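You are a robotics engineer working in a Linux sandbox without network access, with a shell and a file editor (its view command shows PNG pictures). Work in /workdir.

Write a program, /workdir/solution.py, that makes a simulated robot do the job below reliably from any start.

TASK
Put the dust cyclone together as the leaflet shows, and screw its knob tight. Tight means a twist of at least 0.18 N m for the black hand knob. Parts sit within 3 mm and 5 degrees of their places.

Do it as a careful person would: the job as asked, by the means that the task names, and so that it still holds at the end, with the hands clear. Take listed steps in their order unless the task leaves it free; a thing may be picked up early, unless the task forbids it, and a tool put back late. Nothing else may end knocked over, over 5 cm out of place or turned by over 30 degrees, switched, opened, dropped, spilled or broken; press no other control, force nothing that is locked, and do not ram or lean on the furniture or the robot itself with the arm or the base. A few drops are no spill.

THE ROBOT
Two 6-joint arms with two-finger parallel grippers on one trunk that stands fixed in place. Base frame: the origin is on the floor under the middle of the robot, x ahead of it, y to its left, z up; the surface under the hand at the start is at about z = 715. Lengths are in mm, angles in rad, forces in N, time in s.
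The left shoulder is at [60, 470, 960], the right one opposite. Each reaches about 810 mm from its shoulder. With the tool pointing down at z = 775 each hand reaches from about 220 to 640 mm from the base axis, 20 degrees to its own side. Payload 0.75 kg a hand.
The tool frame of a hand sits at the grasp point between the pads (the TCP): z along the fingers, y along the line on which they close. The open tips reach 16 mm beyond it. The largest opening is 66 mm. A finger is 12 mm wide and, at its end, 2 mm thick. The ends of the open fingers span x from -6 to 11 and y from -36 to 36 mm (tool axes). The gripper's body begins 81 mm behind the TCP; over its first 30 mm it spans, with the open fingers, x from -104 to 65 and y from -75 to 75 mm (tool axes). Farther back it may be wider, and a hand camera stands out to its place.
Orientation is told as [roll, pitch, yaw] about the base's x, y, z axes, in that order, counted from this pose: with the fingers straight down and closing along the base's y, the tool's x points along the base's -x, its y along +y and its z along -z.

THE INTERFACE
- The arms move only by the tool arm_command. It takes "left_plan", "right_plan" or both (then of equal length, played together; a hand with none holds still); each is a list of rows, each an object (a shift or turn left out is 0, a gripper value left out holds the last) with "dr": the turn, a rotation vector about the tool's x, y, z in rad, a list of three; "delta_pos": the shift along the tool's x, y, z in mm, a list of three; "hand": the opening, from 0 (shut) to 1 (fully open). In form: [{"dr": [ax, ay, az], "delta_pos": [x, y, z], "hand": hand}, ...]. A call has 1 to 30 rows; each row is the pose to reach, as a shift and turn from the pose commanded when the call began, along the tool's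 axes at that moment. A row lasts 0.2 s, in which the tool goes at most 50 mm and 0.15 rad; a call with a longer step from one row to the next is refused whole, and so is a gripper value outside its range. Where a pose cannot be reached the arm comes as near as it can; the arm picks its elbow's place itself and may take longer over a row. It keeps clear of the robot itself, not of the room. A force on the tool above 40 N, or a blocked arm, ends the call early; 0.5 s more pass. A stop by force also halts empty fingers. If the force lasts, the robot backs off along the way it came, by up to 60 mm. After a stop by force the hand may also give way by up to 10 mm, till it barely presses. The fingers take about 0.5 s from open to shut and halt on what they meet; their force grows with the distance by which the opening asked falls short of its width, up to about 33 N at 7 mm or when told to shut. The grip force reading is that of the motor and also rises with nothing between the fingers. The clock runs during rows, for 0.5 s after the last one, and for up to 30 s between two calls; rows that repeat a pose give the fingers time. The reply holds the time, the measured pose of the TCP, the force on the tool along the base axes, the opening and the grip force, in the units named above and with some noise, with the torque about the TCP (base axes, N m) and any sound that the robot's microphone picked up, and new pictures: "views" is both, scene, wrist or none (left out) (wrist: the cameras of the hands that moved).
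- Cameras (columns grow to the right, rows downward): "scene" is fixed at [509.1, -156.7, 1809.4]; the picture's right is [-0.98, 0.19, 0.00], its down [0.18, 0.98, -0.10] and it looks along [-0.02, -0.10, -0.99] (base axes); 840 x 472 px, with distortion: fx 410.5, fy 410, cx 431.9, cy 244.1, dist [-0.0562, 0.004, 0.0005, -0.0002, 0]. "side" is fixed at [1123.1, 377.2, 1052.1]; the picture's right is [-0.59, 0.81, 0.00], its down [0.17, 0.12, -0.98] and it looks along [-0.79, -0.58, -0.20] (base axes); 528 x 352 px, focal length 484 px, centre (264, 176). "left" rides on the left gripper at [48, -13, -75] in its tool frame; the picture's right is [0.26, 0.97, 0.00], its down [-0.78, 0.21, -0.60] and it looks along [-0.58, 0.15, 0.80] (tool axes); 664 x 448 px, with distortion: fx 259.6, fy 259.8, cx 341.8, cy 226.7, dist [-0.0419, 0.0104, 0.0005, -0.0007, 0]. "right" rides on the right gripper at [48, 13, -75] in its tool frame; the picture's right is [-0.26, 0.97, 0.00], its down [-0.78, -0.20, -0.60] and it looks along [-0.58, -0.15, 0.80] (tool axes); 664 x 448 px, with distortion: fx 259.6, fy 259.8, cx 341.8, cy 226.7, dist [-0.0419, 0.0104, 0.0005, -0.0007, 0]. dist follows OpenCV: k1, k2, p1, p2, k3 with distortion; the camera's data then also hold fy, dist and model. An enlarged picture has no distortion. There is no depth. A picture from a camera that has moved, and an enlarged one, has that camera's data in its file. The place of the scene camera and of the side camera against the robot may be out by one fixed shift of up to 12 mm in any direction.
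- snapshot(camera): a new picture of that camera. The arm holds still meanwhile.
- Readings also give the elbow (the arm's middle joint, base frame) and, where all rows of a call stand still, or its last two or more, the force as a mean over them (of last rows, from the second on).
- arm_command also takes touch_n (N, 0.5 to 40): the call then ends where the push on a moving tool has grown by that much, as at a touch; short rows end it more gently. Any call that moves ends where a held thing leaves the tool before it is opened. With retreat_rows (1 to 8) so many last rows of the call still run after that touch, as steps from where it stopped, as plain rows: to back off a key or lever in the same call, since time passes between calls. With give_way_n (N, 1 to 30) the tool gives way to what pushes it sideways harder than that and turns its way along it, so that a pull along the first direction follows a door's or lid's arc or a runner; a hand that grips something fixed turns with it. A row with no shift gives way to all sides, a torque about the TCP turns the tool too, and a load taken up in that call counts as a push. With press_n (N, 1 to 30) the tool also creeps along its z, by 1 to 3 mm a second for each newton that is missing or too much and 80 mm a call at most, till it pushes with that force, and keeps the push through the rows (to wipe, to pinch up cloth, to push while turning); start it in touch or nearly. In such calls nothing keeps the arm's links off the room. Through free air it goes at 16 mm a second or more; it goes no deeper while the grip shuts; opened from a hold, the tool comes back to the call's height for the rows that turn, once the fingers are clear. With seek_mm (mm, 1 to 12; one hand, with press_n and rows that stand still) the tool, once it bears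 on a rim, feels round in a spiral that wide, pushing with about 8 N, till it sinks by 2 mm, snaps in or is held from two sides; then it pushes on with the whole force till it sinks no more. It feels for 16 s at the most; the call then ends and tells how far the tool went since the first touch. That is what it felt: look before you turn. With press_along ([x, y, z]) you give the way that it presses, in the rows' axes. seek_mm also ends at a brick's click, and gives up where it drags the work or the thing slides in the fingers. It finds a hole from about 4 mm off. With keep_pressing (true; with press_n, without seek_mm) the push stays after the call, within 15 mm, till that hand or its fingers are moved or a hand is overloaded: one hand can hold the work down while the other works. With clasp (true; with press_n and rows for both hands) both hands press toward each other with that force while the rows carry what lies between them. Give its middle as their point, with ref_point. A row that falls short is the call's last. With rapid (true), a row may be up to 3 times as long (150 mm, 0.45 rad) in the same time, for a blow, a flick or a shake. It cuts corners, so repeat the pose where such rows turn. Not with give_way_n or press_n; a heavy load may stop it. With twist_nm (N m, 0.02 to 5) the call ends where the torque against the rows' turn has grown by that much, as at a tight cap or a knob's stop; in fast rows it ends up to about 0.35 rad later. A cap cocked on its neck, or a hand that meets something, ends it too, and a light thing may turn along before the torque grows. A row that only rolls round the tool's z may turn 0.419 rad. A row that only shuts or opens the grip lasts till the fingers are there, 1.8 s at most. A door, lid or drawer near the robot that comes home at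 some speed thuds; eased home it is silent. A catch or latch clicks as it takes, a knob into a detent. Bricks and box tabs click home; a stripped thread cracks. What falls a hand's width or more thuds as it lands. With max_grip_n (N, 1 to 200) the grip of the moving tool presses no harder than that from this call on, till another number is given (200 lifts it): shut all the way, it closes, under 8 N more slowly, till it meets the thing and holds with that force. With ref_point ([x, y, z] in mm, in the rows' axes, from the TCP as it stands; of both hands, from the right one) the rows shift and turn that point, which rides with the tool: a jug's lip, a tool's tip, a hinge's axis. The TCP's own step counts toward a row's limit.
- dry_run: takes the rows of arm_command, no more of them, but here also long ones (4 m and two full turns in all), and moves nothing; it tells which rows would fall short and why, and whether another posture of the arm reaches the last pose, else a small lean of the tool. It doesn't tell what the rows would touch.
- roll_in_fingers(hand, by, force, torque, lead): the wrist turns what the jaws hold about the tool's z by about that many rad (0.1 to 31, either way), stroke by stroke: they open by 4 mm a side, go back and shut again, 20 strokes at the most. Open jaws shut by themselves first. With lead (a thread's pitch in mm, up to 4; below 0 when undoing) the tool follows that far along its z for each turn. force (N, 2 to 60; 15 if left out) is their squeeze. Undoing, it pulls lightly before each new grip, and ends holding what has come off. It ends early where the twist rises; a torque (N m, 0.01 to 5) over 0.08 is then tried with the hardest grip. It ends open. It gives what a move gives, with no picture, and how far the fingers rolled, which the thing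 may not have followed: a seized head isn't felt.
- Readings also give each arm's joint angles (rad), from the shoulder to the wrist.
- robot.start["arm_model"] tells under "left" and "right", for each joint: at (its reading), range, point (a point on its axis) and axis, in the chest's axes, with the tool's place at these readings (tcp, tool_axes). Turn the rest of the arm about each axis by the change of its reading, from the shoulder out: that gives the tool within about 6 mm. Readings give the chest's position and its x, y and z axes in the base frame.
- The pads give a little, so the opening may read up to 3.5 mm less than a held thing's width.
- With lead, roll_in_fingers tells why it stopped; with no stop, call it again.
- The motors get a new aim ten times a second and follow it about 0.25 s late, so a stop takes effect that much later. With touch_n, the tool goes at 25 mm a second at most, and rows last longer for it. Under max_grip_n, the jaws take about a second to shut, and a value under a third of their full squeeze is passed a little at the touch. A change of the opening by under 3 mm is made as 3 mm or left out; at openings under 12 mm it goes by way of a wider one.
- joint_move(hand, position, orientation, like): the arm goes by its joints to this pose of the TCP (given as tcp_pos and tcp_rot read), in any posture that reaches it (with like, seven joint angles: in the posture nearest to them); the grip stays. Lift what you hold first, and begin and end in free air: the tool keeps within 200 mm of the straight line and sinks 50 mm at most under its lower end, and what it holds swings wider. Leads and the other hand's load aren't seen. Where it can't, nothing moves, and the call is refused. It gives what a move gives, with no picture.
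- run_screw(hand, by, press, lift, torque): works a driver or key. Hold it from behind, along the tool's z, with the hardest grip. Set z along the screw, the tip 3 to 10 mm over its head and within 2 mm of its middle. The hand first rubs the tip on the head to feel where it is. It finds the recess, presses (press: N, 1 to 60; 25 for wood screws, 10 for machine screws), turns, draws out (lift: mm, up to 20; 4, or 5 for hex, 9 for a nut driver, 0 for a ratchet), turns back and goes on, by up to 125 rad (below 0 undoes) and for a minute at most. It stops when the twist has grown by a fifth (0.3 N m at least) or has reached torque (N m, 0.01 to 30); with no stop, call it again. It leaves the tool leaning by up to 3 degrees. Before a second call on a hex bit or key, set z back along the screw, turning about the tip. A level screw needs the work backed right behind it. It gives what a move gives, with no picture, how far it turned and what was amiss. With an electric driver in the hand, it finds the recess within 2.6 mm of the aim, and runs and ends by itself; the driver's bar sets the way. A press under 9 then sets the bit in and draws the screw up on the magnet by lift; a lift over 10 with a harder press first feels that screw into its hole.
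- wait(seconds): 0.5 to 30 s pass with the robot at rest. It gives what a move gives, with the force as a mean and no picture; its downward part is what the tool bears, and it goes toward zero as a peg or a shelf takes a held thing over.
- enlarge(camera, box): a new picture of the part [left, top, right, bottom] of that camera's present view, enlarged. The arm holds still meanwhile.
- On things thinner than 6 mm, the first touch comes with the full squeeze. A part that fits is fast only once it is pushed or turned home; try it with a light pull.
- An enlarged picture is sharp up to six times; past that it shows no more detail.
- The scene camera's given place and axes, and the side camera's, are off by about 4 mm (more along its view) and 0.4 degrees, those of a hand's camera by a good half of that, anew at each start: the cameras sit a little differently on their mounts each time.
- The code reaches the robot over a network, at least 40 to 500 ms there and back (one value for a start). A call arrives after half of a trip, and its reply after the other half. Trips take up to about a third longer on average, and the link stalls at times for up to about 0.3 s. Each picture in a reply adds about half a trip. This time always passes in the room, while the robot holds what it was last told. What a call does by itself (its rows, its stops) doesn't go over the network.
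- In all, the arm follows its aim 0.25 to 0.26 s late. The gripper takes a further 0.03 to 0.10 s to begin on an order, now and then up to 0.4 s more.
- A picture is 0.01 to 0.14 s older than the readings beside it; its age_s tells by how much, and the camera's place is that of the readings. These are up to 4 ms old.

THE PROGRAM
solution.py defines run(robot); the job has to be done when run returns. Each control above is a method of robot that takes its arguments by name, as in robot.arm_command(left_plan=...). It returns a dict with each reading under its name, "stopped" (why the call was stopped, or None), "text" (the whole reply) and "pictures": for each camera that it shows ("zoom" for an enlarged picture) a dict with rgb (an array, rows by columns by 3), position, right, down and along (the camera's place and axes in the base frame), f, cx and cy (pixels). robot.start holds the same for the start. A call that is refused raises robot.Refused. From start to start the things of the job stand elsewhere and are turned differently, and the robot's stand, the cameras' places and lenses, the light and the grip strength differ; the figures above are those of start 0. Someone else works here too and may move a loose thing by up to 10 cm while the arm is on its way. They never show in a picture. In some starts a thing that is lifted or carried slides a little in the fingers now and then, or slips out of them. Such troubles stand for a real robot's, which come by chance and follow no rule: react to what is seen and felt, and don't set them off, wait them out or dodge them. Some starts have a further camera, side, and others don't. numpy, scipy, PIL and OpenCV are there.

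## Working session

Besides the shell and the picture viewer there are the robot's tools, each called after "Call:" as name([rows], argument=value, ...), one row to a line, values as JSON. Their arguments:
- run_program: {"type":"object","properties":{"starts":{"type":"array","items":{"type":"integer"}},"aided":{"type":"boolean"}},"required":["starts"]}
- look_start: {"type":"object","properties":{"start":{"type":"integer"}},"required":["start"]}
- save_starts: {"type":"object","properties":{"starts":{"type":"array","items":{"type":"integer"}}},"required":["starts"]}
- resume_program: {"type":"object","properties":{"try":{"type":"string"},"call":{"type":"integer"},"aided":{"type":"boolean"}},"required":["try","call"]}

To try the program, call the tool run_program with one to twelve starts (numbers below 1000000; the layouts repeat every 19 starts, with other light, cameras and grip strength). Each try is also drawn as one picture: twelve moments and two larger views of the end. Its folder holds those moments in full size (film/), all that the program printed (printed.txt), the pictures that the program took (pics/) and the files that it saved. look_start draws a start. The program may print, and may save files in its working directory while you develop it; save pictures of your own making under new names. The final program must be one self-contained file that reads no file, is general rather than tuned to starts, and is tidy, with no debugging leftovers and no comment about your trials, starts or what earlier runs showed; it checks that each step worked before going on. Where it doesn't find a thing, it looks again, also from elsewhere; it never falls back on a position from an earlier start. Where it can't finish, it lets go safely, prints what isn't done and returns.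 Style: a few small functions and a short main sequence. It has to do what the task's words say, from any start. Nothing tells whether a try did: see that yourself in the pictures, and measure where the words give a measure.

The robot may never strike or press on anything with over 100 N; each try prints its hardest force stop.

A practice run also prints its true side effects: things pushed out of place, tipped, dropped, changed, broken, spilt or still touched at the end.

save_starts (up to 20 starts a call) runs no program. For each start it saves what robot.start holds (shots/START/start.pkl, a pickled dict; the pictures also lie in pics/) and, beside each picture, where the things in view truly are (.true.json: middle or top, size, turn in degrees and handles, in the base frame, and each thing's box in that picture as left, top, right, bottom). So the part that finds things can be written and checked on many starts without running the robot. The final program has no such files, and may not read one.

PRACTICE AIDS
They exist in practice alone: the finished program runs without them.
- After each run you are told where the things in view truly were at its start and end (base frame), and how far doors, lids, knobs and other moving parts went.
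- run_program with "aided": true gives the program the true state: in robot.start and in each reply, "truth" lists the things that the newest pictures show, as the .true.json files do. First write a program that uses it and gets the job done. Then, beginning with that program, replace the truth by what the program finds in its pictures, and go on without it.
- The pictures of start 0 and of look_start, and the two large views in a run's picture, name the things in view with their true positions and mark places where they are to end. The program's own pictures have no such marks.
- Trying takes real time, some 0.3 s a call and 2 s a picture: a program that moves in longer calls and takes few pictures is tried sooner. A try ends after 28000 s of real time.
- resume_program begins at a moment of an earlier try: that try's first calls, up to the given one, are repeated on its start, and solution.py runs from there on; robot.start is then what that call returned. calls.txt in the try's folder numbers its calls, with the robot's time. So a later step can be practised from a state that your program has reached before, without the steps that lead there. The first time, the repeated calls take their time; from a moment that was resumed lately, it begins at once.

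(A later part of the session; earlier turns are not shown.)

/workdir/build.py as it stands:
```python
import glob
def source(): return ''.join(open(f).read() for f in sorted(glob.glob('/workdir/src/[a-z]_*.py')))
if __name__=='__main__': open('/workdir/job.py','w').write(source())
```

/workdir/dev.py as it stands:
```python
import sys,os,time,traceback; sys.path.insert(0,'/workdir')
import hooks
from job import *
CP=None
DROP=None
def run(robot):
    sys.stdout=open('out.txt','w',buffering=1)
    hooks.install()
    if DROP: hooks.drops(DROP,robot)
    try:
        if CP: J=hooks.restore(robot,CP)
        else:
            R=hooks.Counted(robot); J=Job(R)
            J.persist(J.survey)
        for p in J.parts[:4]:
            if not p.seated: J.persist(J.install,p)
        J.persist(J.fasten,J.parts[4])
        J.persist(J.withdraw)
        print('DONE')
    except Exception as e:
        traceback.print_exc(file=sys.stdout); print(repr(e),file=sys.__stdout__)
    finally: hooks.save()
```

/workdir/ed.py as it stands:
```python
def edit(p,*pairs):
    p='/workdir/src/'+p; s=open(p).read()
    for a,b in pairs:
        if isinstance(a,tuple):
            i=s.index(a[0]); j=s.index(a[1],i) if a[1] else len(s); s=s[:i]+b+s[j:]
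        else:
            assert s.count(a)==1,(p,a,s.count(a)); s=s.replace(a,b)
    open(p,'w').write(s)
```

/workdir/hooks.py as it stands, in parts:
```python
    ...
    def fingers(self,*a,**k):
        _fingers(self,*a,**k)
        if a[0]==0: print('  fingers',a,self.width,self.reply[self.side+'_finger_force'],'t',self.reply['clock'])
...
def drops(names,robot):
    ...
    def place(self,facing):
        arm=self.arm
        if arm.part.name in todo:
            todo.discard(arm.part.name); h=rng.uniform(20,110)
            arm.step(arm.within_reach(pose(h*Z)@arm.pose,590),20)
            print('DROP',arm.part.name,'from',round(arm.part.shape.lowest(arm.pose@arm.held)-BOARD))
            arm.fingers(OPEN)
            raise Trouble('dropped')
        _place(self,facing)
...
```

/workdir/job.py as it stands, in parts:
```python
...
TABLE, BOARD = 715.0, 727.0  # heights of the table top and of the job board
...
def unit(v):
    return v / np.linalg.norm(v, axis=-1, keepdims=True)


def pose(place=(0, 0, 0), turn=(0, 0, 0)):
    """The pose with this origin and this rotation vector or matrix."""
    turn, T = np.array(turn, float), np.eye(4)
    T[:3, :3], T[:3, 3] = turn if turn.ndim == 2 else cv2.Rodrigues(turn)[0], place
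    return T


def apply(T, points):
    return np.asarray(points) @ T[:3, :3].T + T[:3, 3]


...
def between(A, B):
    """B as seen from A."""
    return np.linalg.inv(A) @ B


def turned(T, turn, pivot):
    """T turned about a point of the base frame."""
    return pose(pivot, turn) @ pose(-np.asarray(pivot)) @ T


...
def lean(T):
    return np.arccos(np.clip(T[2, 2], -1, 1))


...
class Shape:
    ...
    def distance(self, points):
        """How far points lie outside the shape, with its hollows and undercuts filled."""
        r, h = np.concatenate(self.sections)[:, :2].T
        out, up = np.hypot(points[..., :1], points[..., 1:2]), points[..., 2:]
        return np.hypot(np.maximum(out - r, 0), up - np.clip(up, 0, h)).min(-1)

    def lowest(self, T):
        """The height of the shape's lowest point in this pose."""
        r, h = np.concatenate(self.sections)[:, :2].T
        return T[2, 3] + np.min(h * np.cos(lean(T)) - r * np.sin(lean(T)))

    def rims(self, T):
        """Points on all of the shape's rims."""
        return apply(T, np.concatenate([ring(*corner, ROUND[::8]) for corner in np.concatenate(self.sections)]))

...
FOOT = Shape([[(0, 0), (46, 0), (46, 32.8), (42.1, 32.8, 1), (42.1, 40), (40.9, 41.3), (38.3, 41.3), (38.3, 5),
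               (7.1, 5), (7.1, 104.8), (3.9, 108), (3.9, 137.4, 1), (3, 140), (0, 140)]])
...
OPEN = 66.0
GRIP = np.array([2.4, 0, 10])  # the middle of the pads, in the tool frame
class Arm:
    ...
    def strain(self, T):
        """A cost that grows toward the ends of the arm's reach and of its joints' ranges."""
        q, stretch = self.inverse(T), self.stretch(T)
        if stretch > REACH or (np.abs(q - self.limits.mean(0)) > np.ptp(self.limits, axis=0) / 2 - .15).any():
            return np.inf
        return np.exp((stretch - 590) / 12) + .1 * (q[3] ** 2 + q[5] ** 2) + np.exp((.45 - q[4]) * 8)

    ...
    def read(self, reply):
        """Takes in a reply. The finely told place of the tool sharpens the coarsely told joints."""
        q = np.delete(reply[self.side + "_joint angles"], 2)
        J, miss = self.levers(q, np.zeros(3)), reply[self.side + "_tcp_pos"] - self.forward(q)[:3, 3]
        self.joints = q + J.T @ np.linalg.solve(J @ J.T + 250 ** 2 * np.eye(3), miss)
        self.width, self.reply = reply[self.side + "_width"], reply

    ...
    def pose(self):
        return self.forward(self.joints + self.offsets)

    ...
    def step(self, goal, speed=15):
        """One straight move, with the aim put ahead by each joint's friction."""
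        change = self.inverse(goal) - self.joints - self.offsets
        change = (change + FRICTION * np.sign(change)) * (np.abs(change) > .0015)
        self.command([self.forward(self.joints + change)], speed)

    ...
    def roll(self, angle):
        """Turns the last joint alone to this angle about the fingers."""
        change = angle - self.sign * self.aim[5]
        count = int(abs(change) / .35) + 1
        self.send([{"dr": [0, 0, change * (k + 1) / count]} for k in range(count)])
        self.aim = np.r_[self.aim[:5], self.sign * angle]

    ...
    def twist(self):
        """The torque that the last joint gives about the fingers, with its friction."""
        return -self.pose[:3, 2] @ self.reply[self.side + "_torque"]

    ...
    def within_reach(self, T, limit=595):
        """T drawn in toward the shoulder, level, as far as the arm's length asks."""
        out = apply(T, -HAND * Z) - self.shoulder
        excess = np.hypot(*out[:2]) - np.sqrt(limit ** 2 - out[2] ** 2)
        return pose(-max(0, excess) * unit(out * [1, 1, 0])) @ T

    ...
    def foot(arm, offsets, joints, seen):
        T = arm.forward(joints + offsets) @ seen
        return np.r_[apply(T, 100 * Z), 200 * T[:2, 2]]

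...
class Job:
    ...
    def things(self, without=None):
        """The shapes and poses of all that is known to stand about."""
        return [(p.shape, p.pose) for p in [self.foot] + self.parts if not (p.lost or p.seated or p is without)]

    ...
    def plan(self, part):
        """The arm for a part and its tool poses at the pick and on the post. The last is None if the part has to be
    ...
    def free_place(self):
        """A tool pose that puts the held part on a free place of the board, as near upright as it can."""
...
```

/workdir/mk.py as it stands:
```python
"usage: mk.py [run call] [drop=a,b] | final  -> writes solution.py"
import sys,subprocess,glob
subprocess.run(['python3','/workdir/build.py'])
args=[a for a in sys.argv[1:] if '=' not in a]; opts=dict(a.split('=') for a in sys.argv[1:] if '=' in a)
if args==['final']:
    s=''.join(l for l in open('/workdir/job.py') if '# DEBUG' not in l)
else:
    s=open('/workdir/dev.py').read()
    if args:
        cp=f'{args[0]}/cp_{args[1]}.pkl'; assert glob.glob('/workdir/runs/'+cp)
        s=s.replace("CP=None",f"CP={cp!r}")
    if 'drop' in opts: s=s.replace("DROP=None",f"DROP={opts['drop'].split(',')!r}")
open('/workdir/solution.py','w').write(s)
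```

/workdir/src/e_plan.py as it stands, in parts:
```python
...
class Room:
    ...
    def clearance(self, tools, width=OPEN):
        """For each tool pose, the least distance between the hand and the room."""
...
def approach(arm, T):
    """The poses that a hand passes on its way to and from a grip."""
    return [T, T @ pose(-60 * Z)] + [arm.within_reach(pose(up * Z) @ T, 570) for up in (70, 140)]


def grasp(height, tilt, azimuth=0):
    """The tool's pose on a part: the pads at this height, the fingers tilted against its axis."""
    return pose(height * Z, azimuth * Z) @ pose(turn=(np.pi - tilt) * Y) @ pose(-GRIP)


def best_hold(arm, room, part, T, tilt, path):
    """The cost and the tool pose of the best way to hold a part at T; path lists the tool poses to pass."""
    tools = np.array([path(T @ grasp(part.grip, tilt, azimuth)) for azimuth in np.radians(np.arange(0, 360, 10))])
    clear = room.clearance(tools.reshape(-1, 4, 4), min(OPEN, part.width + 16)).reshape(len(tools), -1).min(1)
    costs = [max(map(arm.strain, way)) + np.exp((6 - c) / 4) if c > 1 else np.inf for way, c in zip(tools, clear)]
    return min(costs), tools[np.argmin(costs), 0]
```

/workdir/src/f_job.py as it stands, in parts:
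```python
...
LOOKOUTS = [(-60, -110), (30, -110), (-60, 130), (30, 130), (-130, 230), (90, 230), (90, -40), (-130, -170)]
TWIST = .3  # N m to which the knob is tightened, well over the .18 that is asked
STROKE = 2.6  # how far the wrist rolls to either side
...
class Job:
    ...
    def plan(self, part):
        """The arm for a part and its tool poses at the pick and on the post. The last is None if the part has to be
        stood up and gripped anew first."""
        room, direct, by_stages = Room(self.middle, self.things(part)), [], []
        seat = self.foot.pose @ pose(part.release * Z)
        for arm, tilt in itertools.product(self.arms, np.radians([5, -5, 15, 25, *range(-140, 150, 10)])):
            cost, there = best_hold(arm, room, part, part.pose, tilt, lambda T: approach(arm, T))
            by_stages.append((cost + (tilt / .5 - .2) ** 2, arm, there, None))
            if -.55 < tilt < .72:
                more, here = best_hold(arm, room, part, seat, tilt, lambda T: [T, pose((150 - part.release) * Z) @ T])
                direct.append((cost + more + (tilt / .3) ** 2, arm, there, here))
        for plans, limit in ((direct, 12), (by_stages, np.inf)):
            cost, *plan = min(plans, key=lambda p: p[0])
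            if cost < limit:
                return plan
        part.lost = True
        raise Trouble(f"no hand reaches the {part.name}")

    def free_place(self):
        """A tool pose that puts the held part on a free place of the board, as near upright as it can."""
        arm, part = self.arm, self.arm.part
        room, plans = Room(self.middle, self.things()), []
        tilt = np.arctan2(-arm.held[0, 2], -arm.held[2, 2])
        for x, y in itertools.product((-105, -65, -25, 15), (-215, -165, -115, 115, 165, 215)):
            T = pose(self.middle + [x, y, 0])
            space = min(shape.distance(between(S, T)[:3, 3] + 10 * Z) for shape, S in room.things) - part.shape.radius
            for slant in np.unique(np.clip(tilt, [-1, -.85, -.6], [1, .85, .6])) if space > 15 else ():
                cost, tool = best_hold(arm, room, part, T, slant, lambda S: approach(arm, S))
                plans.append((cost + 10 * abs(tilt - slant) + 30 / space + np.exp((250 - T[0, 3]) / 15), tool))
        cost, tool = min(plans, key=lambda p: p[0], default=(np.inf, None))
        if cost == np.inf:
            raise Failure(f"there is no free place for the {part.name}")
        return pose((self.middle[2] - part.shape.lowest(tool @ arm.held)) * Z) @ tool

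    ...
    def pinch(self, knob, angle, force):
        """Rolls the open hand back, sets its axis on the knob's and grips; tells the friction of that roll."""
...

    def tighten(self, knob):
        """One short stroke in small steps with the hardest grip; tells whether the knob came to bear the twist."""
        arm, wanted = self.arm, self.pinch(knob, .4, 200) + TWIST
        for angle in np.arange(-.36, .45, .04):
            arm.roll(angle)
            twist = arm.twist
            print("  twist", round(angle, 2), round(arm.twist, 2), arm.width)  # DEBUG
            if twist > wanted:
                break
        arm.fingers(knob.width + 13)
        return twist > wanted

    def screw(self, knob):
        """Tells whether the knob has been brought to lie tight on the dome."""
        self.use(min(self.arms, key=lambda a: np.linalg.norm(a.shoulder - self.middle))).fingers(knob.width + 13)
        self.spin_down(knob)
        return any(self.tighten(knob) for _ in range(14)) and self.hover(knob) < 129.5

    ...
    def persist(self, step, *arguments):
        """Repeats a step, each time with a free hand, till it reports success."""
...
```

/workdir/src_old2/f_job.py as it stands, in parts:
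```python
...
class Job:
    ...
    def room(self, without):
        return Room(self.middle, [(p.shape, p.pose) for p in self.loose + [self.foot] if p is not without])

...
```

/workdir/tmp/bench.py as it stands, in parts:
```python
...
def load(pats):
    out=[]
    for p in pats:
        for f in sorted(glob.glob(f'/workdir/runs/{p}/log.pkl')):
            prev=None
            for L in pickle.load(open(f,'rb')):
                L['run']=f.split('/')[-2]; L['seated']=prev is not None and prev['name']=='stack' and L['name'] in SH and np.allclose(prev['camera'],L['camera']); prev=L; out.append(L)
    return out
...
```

```bash
cd /workdir; cat > brief.sh <<'E'
#!/bin/bash
for d in /workdir/runs/$1*; do echo "== $(basename $d)"; awk '
/^(cone|filter|sleeve|dome|knob) (left|right)/{printf "%s-%s%s ",$1,substr($2,1,1),(($3+0>3||substr($3,2)+0>3)?"(tilt)":"")}
/^peck/{n++} /^end/{printf "p%d ",n; n=0}
/^Trying/{printf "\n   !%s\n",substr($0,14,110)} /^slipped/{printf "SLIP "}
/^knob at/{printf "H%s ",$(NF-1)} /^stroke/{if($2=="0.4"){t++; tw=""} else s++}
/^  twist/{tw=tw" "$3} /^DONE|Error|Failure/{printf "spin%d tight%d %s\n   twist:%s\n",s,t,$0,tw}' $d/out.txt; done
E
chmod +x brief.sh; ./brief.sh 034
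```

```text
== 034_start77
cone-l 
   ! the left arm was stopped in row 5 (left hand): the held thing left the tool.
cone-l 
   ! the cone is no longer where it was.
cone-l(tilt) 
   ! the cone lies otherwise than it seemed.
cone-l 
   ! the left arm was stopped in row 6 (left hand): the held thing left the tool.

   ! no hand reaches the cone.

   ! no hand reaches the cone.

   ! no hand reaches the cone.

   ! no hand reaches the cone.
cone-l cone-l p1 filter-l p1 sleeve-l p1 dome-r p1 knob-l p1 H134.4] SLIP H] spin10 tight1 DONE
   twist: 0.23 0.23 0.31 0.35 0.37 0.38
== 034_start78
cone-l p1 filter-l p1 sleeve-r p1 dome-r p1 knob-l p1 H133.8] H126.8] spin7 tight4 DONE
   twist: 0.09 0.11 0.16 0.16 0.19 0.22 0.25 0.26 0.31 0.38 0.36 0.38 0.34 0.36 0.29 0.27 0.25 0.31 0.38
== 034_start79
cone-l p1 filter-l p1 sleeve-r p1 dome-r p1 knob-r p2 H134.4] H126.9] spin9 tight1 DONE
   twist: 0.13 0.18 0.21 0.24 0.25 0.21 0.22 0.27 0.27 0.39
== 034_start80
cone-r p1 filter-l p1 sleeve-r p1 dome-r p1 knob-r p1 H134.4] H127.1] spin7 tight3 DONE
   twist: 0.1 0.12 0.08 0.13 0.15 0.08 0.13 0.16 0.13 0.14 0.14 0.15 0.23 0.23 0.17 0.27 0.29 0.32 0.35 0.4
== 034_start81
cone-l p1 filter-l p1 sleeve-r p2 dome-r p1 knob-l p1 H134.5] H127.8] spin7 tight3 DONE
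   twist: 0.16 0.17 0.16 0.2 0.23 0.13 0.2 0.13 0.24 0.26 0.31 0.26 0.32 0.42
== 034_start84
cone-r p1 filter-r p1 sleeve-r p1 dome-r p1 knob-l p1 H134.7] H] spin7 tight5 DONE
   twist: 0.08 0.08 0.08 0.08 0.09 0.09 0.1 0.12 0.14 0.18 0.18 0.23 0.2 0.32 0.27 0.3 0.42
== 034_start87
cone-l(tilt) p1 filter-l p1 sleeve-r 
   ! the sleeve is no longer where it was.
sleeve-r p1 dome-r p1 knob-l p1 H134.2] H127.2] spin7 tight5 DONE
   twist: 0.17 0.15 0.12 0.18 0.23 0.25 0.26 0.25 0.2 0.3 0.37 0.41
== 034_start88
cone-r p1 filter-l p1 sleeve-r p1 dome-r p1 knob-l p1 H] H126.8] spin7 tight8 DONE
   twist: 0.08 0.17 0.23 0.27 0.31 0.31 0.36 0.36 0.36 0.29 0.29 0.26 0.35 0.4
== 034_start90
cone-l 
   ! the cone is no longer where it was.
cone-l p1 filter-l(tilt) p1 sleeve-r p1 dome-r p1 knob-l p1 H134.1] H] spin7 tight7 DONE
   twist: 0.34 0.36 0.4
== 034_start91
cone-r 
   ! the cone is no longer where it was.
cone-l p1 filter-l p1 sleeve-r p1 dome-r p1 knob-l p1 H134.2] H127.2] spin7 tight6 DONE
   twist: 0.2 0.26 0.29 0.37 0.35 0.41
== 034_start93
cone-l p1 filter-l p1 sleeve-r p1 dome-r p1 knob-l p1 H134.5] H127.3] spin7 tight5 DONE
   twist: 0.24 0.3 0.32 0.33 0.35 0.38 0.39
== 034_start94
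cone-l p1 filter-l p1 sleeve-l p1 dome-r p1 knob-l(tilt) p1 H134.5] H126.6] spin7 tight5 DONE
   twist: 0.1 0.1 0.13 0.15 0.13 0.15 0.17 0.18 0.17 0.21 0.27 0.28 0.28 0.28 0.25 0.2 0.27 0.35 0.35 0.39
```

```bash
cd /workdir && awk '/^cone left/{p=1} /^peck/{exit} p' runs/034_start77/out.txt | grep -v '^  move' | cut -c1-175; grep -n -E 'twist_nm|press_n|roll_in' job_old*.py src_old*/*.py | cut -c1-200
```

```text
cone left [ 0.2 10.  10. ]
  [41] locate foot q=0.64 at [423.3  28.5 725.3] tilt [0. 0.] moved [ 0.   0.2 -0. ] in tool [ 37.6   0.1 190.6] 0.6s
  [42] recog cone q=0.95 at [407.2 207.2 725.8] tilt [-0.1 -0. ] moved [4.4 0.3 1.9] in tool [  5.7   3.1 107.6] 0.1s
  [43] recog cone q=0.95 at [407.3 207.3 725.5] tilt [-0.1 -0. ] moved [ 0.2  0.1 -0.3] in tool [ 8.2 -1.  74.9] 0.1s
  fingers (0,) 51.2 32.8 t 193.8
Trying again: the left arm was stopped in row 5 (left hand): the held thing left the tool.
CHECKPOINT  call 114 t 196.0
  candidates cone 4 [[405.0, 208.0, 719.0], [396.0, 192.0, 727.0], [415.0, 208.0, 763.0], [438.0, 217.0, 737.0], [456.0, -258.0, 737.0]] 3.3s
  [44] recog cone q=0.96 at [402.8 208.  726.2] tilt [ 0.3 -0.1] moved [-2.4 -0.1  6.8] in tool [-37.6  15.6 291.7] 0.1s
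cone left [ 0.3  9.7 10. ]
  [45] locate foot q=0.64 at [423.3  28.3 725.3] tilt [0. 0.] moved [-0.  -0.3  0. ] in tool [ 37.6   1.2 192.5] 0.3s
  [46] recog cone q=0.12 at [420.6 216.1 728.9] tilt [-0.4 -1.7] moved [17.8  8.1  2.7] in tool [-11.3   3.5 106.5] 0.1s
Trying again: the cone is no longer where it was.
CHECKPOINT  call 129 t 224.3
  candidates cone 4 [[366.0, 138.0, 727.0], [372.0, 165.0, 727.0], [346.0, 164.0, 727.0], [385.0, 145.0, 737.0], [566.0, 289.0, 737.0]] 3.8s
  [47] recog cone q=0.62 at [364.3 145.4 730.3] tilt [-9.9 14. ] moved [-1.8  7.1  3.8] in tool [-14.3 -54.5 286.9] 0.1s
cone left [17.4  7.6 10. ]
  [48] locate foot q=0.64 at [425.9  29.7 725.4] tilt [-0. -0.] moved [2.6 1.4 0.1] in tool [-34.2   2.9 193.3] 0.7s
  [49] recog cone q=0.96 at [356.7 155.4 725.7] tilt [ 0.4 -0.2] moved [-7.6 10.  -4.6] in tool [  7.2   2.9 109.9] 1.9s
Trying again: the cone lies otherwise than it seemed.
CHECKPOINT  call 143 t 255.1
cone left [ 0.5  9.9 10. ]
  [50] locate foot q=0.64 at [423.4  28.4 725.3] tilt [0. 0.] moved [-2.6 -1.3 -0.1] in tool [ 34.   -1.9 189.1] 0.5s
  [51] recog cone q=0.96 at [356.2 156.5 725.6] tilt [ 0.3 -0.2] moved [-0.5  1.1 -0.1] in tool [ 11.    0.2 108.9] 0.1s
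  [52] recog cone q=0.94 at [356.4 156.4 725.7] tilt [ 0.3 -0.2] moved [ 0.3 -0.1  0.1] in tool [ 9.  -0.5 74.9] 0.1s
  fingers (0,) 52.6 33.3 t 282.4
  [53] locate cone q=0.91 at [351.9 159.  763.6] tilt [-0.3 -0.6] moved [-0.3 -0.1  0.5] in tool [ 8.4  0.5 48.6] 0.0s
Trying again: the left arm was stopped in row 6 (left hand): the held thing left the tool.
CHECKPOINT  call 161 t 286.6
  candidates cone 4 [[333.0, 164.0, 737.0], [291.0, 141.0, 737.0], [308.0, 177.0, 727.0], [314.0, 145.0, 727.0], [288.0, 167.0, 737.0]] 4.1s
  [54] recog cone q=0.92 at [331.6 161.9 741.9] tilt [-54.1   8. ] moved [-1.  -2.   4.7] in tool [-22.7   8.1 275.2] 0.1s
Trying again: no hand reaches the cone.
CHECKPOINT  call 168 t 295.7
  candidates cone 4 [[333.0, 163.0, 737.0], [292.0, 142.0, 737.0], [315.0, 143.0, 727.0], [310.0, 177.0, 727.0], [287.0, 167.0, 737.0]] 3.8s
  [55] recog cone q=0.93 at [331.6 161.9 742. ] tilt [-54.1   8. ] moved [-1.  -1.6  4.9] in tool [-41.5  12.2 273.8] 0.1s
Trying again: no hand reaches the cone.
CHECKPOINT  call 172 t 304.0
  candidates cone 4 [[332.0, 163.0, 737.0], [291.0, 140.0, 737.0], [316.0, 145.0, 727.0], [309.0, 177.0, 727.0], [300.0, 116.0, 737.0]] 3.8s
  [56] recog cone q=0.93 at [331.6 161.8 741.7] tilt [-54.1   8. ] moved [-0.1 -1.4  4.6] in tool [-39.4  14.  273.6] 0.1s
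Trying again: no hand reaches the cone.
CHECKPOINT  call 176 t 311.9
  candidates cone 4 [[333.0, 164.0, 737.0], [317.0, 146.0, 727.0], [292.0, 146.0, 737.0], [295.0, 187.0, 737.0], [301.0, 127.0, 737.0]] 4.5s
  [57] recog cone q=0.92 at [331.7 161.7 741.6] tilt [-54.1   8. ] moved [-0.8 -1.8  4.4] in tool [-38.   12.6 276.6] 0.1s
Trying again: no hand reaches the cone.
CHECKPOINT  call 180 t 319.6
  candidates cone 4 [[333.0, 163.0, 737.0], [292.0, 140.0, 737.0], [317.0, 143.0, 727.0], [308.0, 176.0, 727.0], [295.0, 187.0, 737.0]] 4.1s
  [58] recog cone q=0.93 at [331.6 161.7 741.9] tilt [-54.1   8. ] moved [-1.  -1.7  4.7] in tool [-40.5  13.5 274.9] 0.1s
cone left [ 72.6  38.2 -57.3]
  [59] recog cone q=0.91 at [331.8 162.1 741. ] tilt [-54.1   8. ] moved [ 0.2  0.4 -0.9] in tool [-35.    0.4  76.1] 0.1s
  [60] recog cone q=0.94 at [331.7 162.3 740.9] tilt [-54.1   8. ] moved [-0.   0.2 -0.1] in tool [-36.3   1.   41.7] 0.1s
  fingers (0,) 52.6 33.4 t 348.9
  [61] locate cone q=0.92 at [330.3 163.  780.1] tilt [-54.3   6.9] moved [-0.2  0.   0.6] in tool [-36.9   0.3  17.2] 0.1s
  [62] locate cone q=0.96 at [401.2 206.4 756.3] tilt [ -6.3 -21. ] moved [ 0.1 -0.2 -0.3] in tool [-37.    0.1  17.4] 0.1s
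CHECKPOINT  call 207 t 371.1
  candidates cone 4 [[407.0, 206.0, 719.0], [386.0, 215.0, 737.0], [417.0, 208.0, 763.0], [439.0, 216.0, 737.0], [387.0, 192.0, 737.0]] 3.2s
  [63] recog cone q=0.96 at [404.8 206.8 725.9] tilt [ 0.  -0.1] moved [-2.   1.1  6.6] in tool [-43.1  12.3 291.3] 0.1s
cone left [ 0.1 10.  10. ]
  [64] locate foot q=0.65 at [423.4  28.5 725.4] tilt [0. 0.] moved [-0.   0.2  0.1] in tool [ 35.7   2.  192.1] 0.3s
  [65] recog cone q=0.98 at [405.2 206.9 725.5] tilt [-0.1 -0.1] moved [ 0.5  0.1 -0.4] in tool [  8.8   1.8 107.8] 0.1s
  [66] recog cone q=0.94 at [405.5 206.8 725.8] tilt [-0.1 -0. ] moved [ 0.2 -0.1  0.3] in tool [ 8.9  1.8 73.8] 0.1s
  fingers (0,) 52.4 33.2 t 405.0
  [67] locate cone q=0.93 at [404.2 208.  762.5] tilt [ 0.4 -0.3] moved [-0.8  1.2 -0.1] in tool [ 9.  -0.4 46.9] 0.1s
  [68] locate cone q=0.89 at [423.4  28.  890.5] tilt [ 0.1 -0.1] moved [-0.1  0.1 -0. ] in tool [ 9.2 -0.4 46.8] 0.1s
  [69] locate cone q=0.88 at [422.2  27.6 857.1] tilt [0.1 0.2] moved [-0.  0.  0.] in tool [ 9.2 -0.4 46.8] 0.1s
job_old1.py:736:            tight = arm.roll(2.6 * arm.sign, .2, twist_nm=.35)
job_old3.py:953:            resisted = arm.roll(STROKE, .2, twist_nm=.25)
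src_old1/f_job.py:189:            tight = arm.roll(2.6 * arm.sign, .2, twist_nm=.35)
src_old2/f_job.py:321:            tight = arm.roll(2.6 * arm.sign, .2, twist_nm=.35)
src_old3/f_job.py:311:            resisted = arm.roll(STROKE, .2, twist_nm=.25)
```

```bash
cd /workdir && cat tmp/plantest.py; cat tmp/truth.py; nproc; free -g | head -2
```

```text
import sys,pickle,time; sys.path.insert(0,'/workdir'); sys.path.insert(0,'/workdir/tmp')
from job import *
from truth import things
class R: pass
np.set_printoptions(suppress=True,precision=0)
LEAN={(9,'cone'):(73,0),(13,'cone'):(73,85),(11,'cone'):(25,0),(14,'filter'):(25,0),(16,'knob'):(90,0),(18,'knob'):(13,0)}
for s in [int(a) for a in sys.argv[1:]] or range(19):
    r=R(); r.start=pickle.load(open(f'shots/{s}/start.pkl','rb')); J=Job(r); th=things(s)
    J.foot.pose=pose(np.r_[np.add(th['foot']['centre'][:2],[19.5,0]),BOARD]); J.middle=J.foot.pose[:3,3]; J.foot.lost=False
    for p in J.parts:
        t,a=np.radians(LEAN.get((s,p.name),(0,0)))
        p.lost=False; p.pose=pose(th[p.name]['centre'],t*np.array([-np.sin(a),np.cos(a),0]))@pose(-p.shape.height/2*Z)
    out=[]; t0=time.time()
    for p in list(J.parts):
        try:
            arm,there,here=J.plan(p)
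            if here is None:
                J.arm=arm; arm.part=p; p.lost=True; arm.held=between(there,p.pose); T=J.free_place(); out.append(f'{p.name}:RELAY {arm.side[0]} pick lean {180-np.degrees(lean(there)):.0f} to {T[:3,3]} lean {180-np.degrees(lean(T)):.0f} residual {np.degrees(lean(T@arm.held)):.0f} q{arm.inverse(T)*57.3}')
                p.pose=pose(np.r_[(T@arm.held)[:2,3],BOARD]); arm,there,here=J.plan(p)
            out.append(f'{p.name[:3]}:{arm.side[0]} {180-np.degrees(lean(there)):.0f}/{180-np.degrees(lean(here)):.0f}')
        except (Failure,Trouble) as e: out.append(p.name+':'+str(e))
        p.seated=True; J.foot.shape=p.stack
    print(s,out,f'{time.time()-t0:.1f}')
import json,glob,numpy as np
NAMES={'orange cone':'cone','pleated filter':'filter','mesh sleeve':'sleeve','clear dome':'dome','black hand knob':'knob','cyclone foot':'foot'}
def things(s):
    out={}
    for f in sorted(glob.glob(f'/workdir/shots/{s}/**/*.true.json',recursive=True)):
        for t in json.load(open(f))['things']: out.setdefault(NAMES.get(t['name'],t['name']),t)
    return out
if __name__=='__main__':
    for s in range(19):
        T=things(s)
        print(s,' '.join(f"{k}:{tuple(int(v) for v in T[k]['centre'])}"+(f"t{T[k]['tilt']}y{T[k]['yaw']:.0f}" if T[k]['tilt'] else '') for k in ['foot','cone','filter','sleeve','dome','knob'] if k in T), 'leaf',T.get('cyclone leaflet',{}).get('centre'),T.get('cyclone leaflet',{}).get('yaw'))
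    print(things(9)['cone']); print(things(16)['knob']); print(things(9).keys())
2
               total        used        free      shared  buff/cache   available
Mem:               3           0           3           0           0           3
```

```bash
cd /workdir && cat > tmp/falltest.py <<'E'
import sys,pickle,time,collections; sys.path.insert(0,'/workdir'); sys.path.insert(0,'/workdir/tmp')
from job import *
from truth import things
from multiprocessing import Pool
class R: pass
np.set_printoptions(suppress=True,precision=0)
CASES=[('cone',73),('cone',180),('filter',90),('sleeve',90),('dome',90),('dome',180),('knob',49),('knob',90),('knob',180)]
def one(s):
    rng=np.random.default_rng(s); res=[]
    r=R(); r.start=pickle.load(open(f'shots/{s}/start.pkl','rb')); J=Job(r); th=things(s)
    J.foot.pose=pose(np.r_[np.add(th['foot']['centre'][:2],[19.5,0]),BOARD]); J.middle=J.foot.pose[:3,3]; J.foot.lost=False
    for name,t in CASES:
        J.foot.shape=FOOT; before=True
        for p in J.parts:
            p.lost=False; p.pose=pose(np.r_[th[p.name]['centre'][:2],BOARD])
            if p.name==name: part=p; before=False
            p.seated=before
            if before: J.foot.shape=p.stack
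        p=part
        for _ in range(50):
            a=rng.uniform(0,2*np.pi); c=p.pose[:3,3]+30*np.array([np.cos(a),np.sin(a),0])*(t<170)+rng.normal(0,6,3)
            T=pose(c,np.radians(t)*np.array([-np.sin(a),np.cos(a),0]))@pose(-p.shape.height/2*Z,rng.uniform(0,6)*Z)
            rel=c-J.middle; level=BOARD if -144<rel[0]<67 and abs(rel[1])<270 else TABLE
            T=pose((level-p.shape.lowest(T))*Z)@T
            if min(sh.distance(apply(np.linalg.inv(S),p.shape.rims(T))).min() for sh,S in J.things(p))>3 and rel[0]<85: break
        p.pose=T; way=[]
        try:
            for stage in range(4):
                arm,there,here=J.plan(p)
                way.append(f'{arm.side[0]}{180-np.degrees(lean(there)):.0f}')
                if here is not None: way.append('ok'); break
                J.arm=arm; arm.part=p; p.lost=True; arm.held=between(there,p.pose); S=J.free_place()@arm.held; arm.part=None
                left=np.degrees(lean(S)); way.append(f'>{left:.0f}')
                rest=0 if left<{'cone':33,'filter':38,'sleeve':42,'dome':40,'knob':38}[name] else {'cone':73,'knob':49 if left<70 else 90}.get(name,90)
                ax=unit(np.cross(Z,S[:3,2])+1e-9); mid=apply(S,p.shape.height/2*Z)
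                T=pose(mid,np.radians(rest)*ax)@pose(-p.shape.height/2*Z); p.pose=pose((BOARD-p.shape.lowest(T))*Z)@T; p.lost=False
        except (Failure,Trouble) as e: way.append('FAIL '+str(e)[:8])
        res.append((name,t,s,round(np.degrees(a)),rel[:2].round().tolist(),' '.join(way)))
    return res
if __name__=='__main__':
    t0=time.time(); res=sum(Pool(2).map(one,range(19)),[])
    for name,t in CASES:
        rs=[r for r in res if r[:2]==(name,t)]
        print(name,t,'ok',sum(r[-1].endswith('ok') for r in rs),'of',len(rs),'direct',sum(r[-1].endswith('ok') and '>' not in r[-1] for r in rs))
        if '-v' in sys.argv:
            for r in rs:
                if not r[-1].endswith('ok') or '-a' in sys.argv: print('     ',*r[2:])
    print(time.time()-t0)
E
python3 tmp/falltest.py
```

```text
cone 73 ok 18 of 19 direct 6
cone 180 ok 0 of 19 direct 0
filter 90 ok 17 of 19 direct 9
sleeve 90 ok 16 of 19 direct 2
dome 90 ok 16 of 19 direct 2
dome 180 ok 0 of 19 direct 0
knob 49 ok 18 of 19 direct 14
knob 90 ok 17 of 19 direct 8
knob 180 ok 5 of 19 direct 0
182.54621505737305
```

```bash
cd /workdir && python3 - <<'E'
from ed import edit
edit('e_plan.py',(("def best_hold(",None),'''def best_hold(arm, room, part, T, hold, path):
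    """The cost and the tool pose of the best way round to hold a part at T; path lists the tool poses to pass."""
    spins = np.arctan2(T[2, 1], T[2, 0]) + np.radians(np.arange(0, 360, 10))
    tools = np.array([path(T @ pose(turn=spin * Z) @ hold) for spin in spins if (T @ pose(turn=spin * Z) @ hold)[2, 2] < -.4])
    if not len(tools):
        return np.inf, None
    clear = room.clearance(tools.reshape(-1, 4, 4), min(OPEN, part.width + 16)).reshape(len(tools), -1).min(1)
    costs = [max(map(arm.strain, way)) + np.exp((6 - c) / 4) if c > 1 else np.inf for way, c in zip(tools, clear)]
    return min(costs), tools[np.argmin(costs), 0]
'''),
('''def grasp(height, tilt, azimuth=0):''','''def grasp(height, tilt):'''),
("pose(height * Z, azimuth * Z) @ pose(turn=(np.pi - tilt) * Y) @ pose(-GRIP)","pose(height * Z, (np.pi - tilt) * Y) @ pose(-GRIP)"))
edit('f_job.py',
(("        for arm, tilt in itertools.product(self.arms, np.radians([5, -5","        for plans, limit in"),'''        tilts = np.radians([5, -5, 15, 25, *range(-150, 160, 10)])
        for arm, tilt, lower in itertools.product(self.arms, tilts, (0, 5) if lean(part.pose) > 2 else (0,)):
            hold = grasp(part.grip - lower, tilt)
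            cost, there = best_hold(arm, room, part, part.pose, hold, lambda T: approach(arm, T))
            by_stages.append((cost + (tilt / .5 - .2) ** 2, arm, there, None))
            if -.55 < tilt < .72:
                more, here = best_hold(arm, room, part, seat, hold, lambda T: [T, pose((150 - part.release) * Z) @ T])
                direct.append((cost + more + (tilt / .3) ** 2, arm, there, here))
'''),
("best_hold(arm, room, part, T, slant, lambda S","best_hold(arm, room, part, T, grasp(part.grip, slant), lambda S"))
E
python3 build.py; python3 tmp/falltest.py -v
```

```text
cone 73 ok 18 of 19 direct 6
      17 304 [55.0, 62.0] FAIL no hand 
cone 180 ok 17 of 19 direct 0
      0 329 [17.0, -93.0] FAIL no hand 
      11 353 [72.0, 105.0] FAIL no hand 
filter 90 ok 17 of 19 direct 9
      0 294 [-66.0, 54.0] FAIL no hand 
      14 269 [78.0, 164.0] FAIL no hand 
sleeve 90 ok 16 of 19 direct 1
      2 228 [-127.0, -256.0] FAIL no hand 
      5 200 [-103.0, -121.0] FAIL no hand 
      7 199 [-149.0, -201.0] FAIL no hand 
dome 90 ok 16 of 19 direct 2
      5 313 [2.0, -228.0] r31 >43 r20 >53 r22 >43 r20 >53
      8 328 [-31.0, -248.0] FAIL no hand 
      11 53 [59.0, -86.0] r14 >43 r22 >43 r14 >43 r14 >43
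dome 180 ok 17 of 19 direct 0
      4 188 [-54.0, -226.0] r40 >83 r14 >43 r22 >43 r22 >43
      15 282 [-26.0, -222.0] r40 >83 r14 >43 r20 >53 r14 >43
knob 49 ok 18 of 19 direct 14
      16 243 [69.0, 201.0] FAIL no hand 
knob 90 ok 17 of 19 direct 8
      16 251 [77.0, 198.0] FAIL no hand 
      18 87 [77.0, 95.0] FAIL no hand 
knob 180 ok 17 of 19 direct 0
      0 206 [71.0, 151.0] FAIL no hand 
      18 235 [73.0, 65.0] FAIL no hand 
185.04645824432373
```

```bash
cd /workdir && python3 - <<'E'
from ed import edit
edit('f_job.py',("np.clip(tilt, [-1, -.85, -.6], [1, .85, .6])","np.clip(tilt, -SLANTS, SLANTS)"),
("TWIST = .3","SLANTS = np.array([.6, .85, 1, 1.2])  # how far the hand may lean to stand a part up\nTWIST = .3"))
E
python3 build.py; cat > solution.py <<'E'
import numpy as np
def run(robot):
    for n in (1,3,5,8):
        out=[]
        for k in range(14):
            r=robot.arm_command(left_plan=[{"dr":[0,0,.04]}]*n)
            out.append(-r['left_torque'][2])
        print(n,np.round(out,2),np.mean(out[1:]).round(3),np.std(out[1:]).round(3))
    out=[-robot.wait(seconds=1)['left_torque'][2] for _ in range(10)]
    print('wait',out)
E
```

```text
(no output)
```

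Call:
run_program(starts=[0], aided=true)

```text
start 0: the program ran to its end; ended at 99 s after 66 calls; force stops 0; side effects: none; picture: runs/035_start0/film.png
truly, at the start (base frame, mm): orange cone middle [433.0, -69.0, 749.0], turned 72.0 degrees; pleated filter middle [345.0, 125.0, 753.0], turned -142.0 degrees; mesh sleeve middle [317.0, -124.0, 753.0], turned 132.0 degrees; clear dome middle [415.0, -175.0, 774.0], turned -90.0 degrees; black hand knob middle [485.0, 173.0, 737.0], turned 76.0 degrees; cyclone foot middle [404.0, 30.0, 797.0], turned -90.0 degrees; grey job board middle [385.0, 30.0, 729.0], turned -90.0 degrees; cyclone leaflet middle [372.0, -509.0, 848.0], turned -90.0 degrees; hand vacuum cord middle [576.0, -275.0, 721.0]
truly, at the end (base frame, mm): orange cone middle [433.0, -69.0, 749.0], turned 72.0 degrees; pleated filter middle [345.0, 125.0, 753.0], turned -142.0 degrees; mesh sleeve middle [317.0, -124.0, 753.0], turned 132.0 degrees; clear dome middle [415.0, -175.0, 774.0], turned -90.0 degrees; black hand knob middle [485.0, 173.0, 737.0], turned 76.0 degrees; cyclone foot middle [404.0, 30.0, 797.0], turned -90.0 degrees; grey job board middle [385.0, 30.0, 729.0], turned -90.0 degrees; cyclone leaflet middle [372.0, -509.0, 848.0], turned -90.0 degrees; hand vacuum cord middle [576.0, -275.0, 721.0]
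1 [-0.07 -0.08 -0.08 -0.08 -0.09 -0.07 -0.07 -0.11 -0.07 -0.1  -0.11 -0.09
 -0.07 -0.05] -0.082 0.017
3 [-0.08 -0.06 -0.1  -0.11 -0.13 -0.11 -0.11 -0.11 -0.09 -0.07 -0.06 -0.09
 -0.1  -0.1 ] -0.095 0.02
5 [-0.09 -0.12 -0.14 -0.08 -0.11 -0.08 -0.07 -0.11 -0.08 -0.07 -0.08 -0.11
 -0.11 -0.13] -0.099 0.023
8 [-0.14 -0.09 -0.15 -0.08 -0.05 -0.09 -0.1  -0.05 -0.11 -0.09 -0.08 -0.09
 -0.05 -0.11] -0.088 0.027
wait [-0.06, -0.06, -0.05, -0.05, -0.07, -0.08, -0.06, -0.08, -0.09, -0.06]
```

```bash
cd /workdir && cat runs/035*/printed.txt
```

```text
1 [-0.07 -0.08 -0.08 -0.08 -0.09 -0.07 -0.07 -0.11 -0.07 -0.1  -0.11 -0.09
 -0.07 -0.05] -0.082 0.017
3 [-0.08 -0.06 -0.1  -0.11 -0.13 -0.11 -0.11 -0.11 -0.09 -0.07 -0.06 -0.09
 -0.1  -0.1 ] -0.095 0.02
5 [-0.09 -0.12 -0.14 -0.08 -0.11 -0.08 -0.07 -0.11 -0.08 -0.07 -0.08 -0.11
 -0.11 -0.13] -0.099 0.023
8 [-0.14 -0.09 -0.15 -0.08 -0.05 -0.09 -0.1  -0.05 -0.11 -0.09 -0.08 -0.09
 -0.05 -0.11] -0.088 0.027
wait [-0.06, -0.06, -0.05, -0.05, -0.07, -0.08, -0.06, -0.08, -0.09, -0.06]
```

```bash
cd /workdir && python3 - <<'E'
from ed import edit
edit('f_job.py',(("    def tighten(self, knob):","    def screw"),'''    def tighten(self, knob):
        """One short stroke in small steps with the hardest grip; tells whether the knob came to bear the twist."""
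        arm, wanted, twists = self.arm, self.pinch(knob, .4, 200) + TWIST, [0]
        for angle in np.arange(-.36, .45, .04):
            arm.roll(angle)
            twists.append(arm.twist)
            print("  twist", round(angle, 2), round(arm.twist, 2), arm.width)  # DEBUG
            if np.mean(twists[-2:]) > wanted:
                break
        arm.fingers(knob.width + 13)
        return np.mean(twists[-2:]) > wanted

'''),("TWIST = .3 ","TWIST = .27 "))
s=open('hooks.py').read()
s=s.replace("""            arm.step(arm.within_reach(pose(h*Z)@arm.pose,590),20)
""","""            a=rng.uniform(0,6.3); t=np.radians(rng.uniform(15,40))
            for _ in range(30):
                G=arm.within_reach(turned(pose(h*Z)@arm.pose,t*np.array([np.cos(a),np.sin(a),0]),arm.pose[:3,3]+h*Z),585)
                if arm.strain(G)<5 and lean(G)>2.3: break
                a=rng.uniform(0,6.3)
            arm.step(arm.within_reach(pose(h*Z)@arm.pose,590),20)
            arm.step(G,20)
""").replace("""-BOARD))
            arm.fingers(OPEN)""","""-BOARD),'tilt',round(np.degrees(lean(arm.pose@arm.held))))
            arm.fingers(OPEN)""")
open('hooks.py','w').write(s)
s=open('dev.py').read()
s=s.replace("        J.persist(J.fasten,J.parts[4])\n","        J.persist(J.install if DROP else J.fasten,J.parts[4])\n")
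open('dev.py','w').write(s)
E
python3 mk.py drop=cone,filter,sleeve,dome,knob
```

```text
(no output)
```

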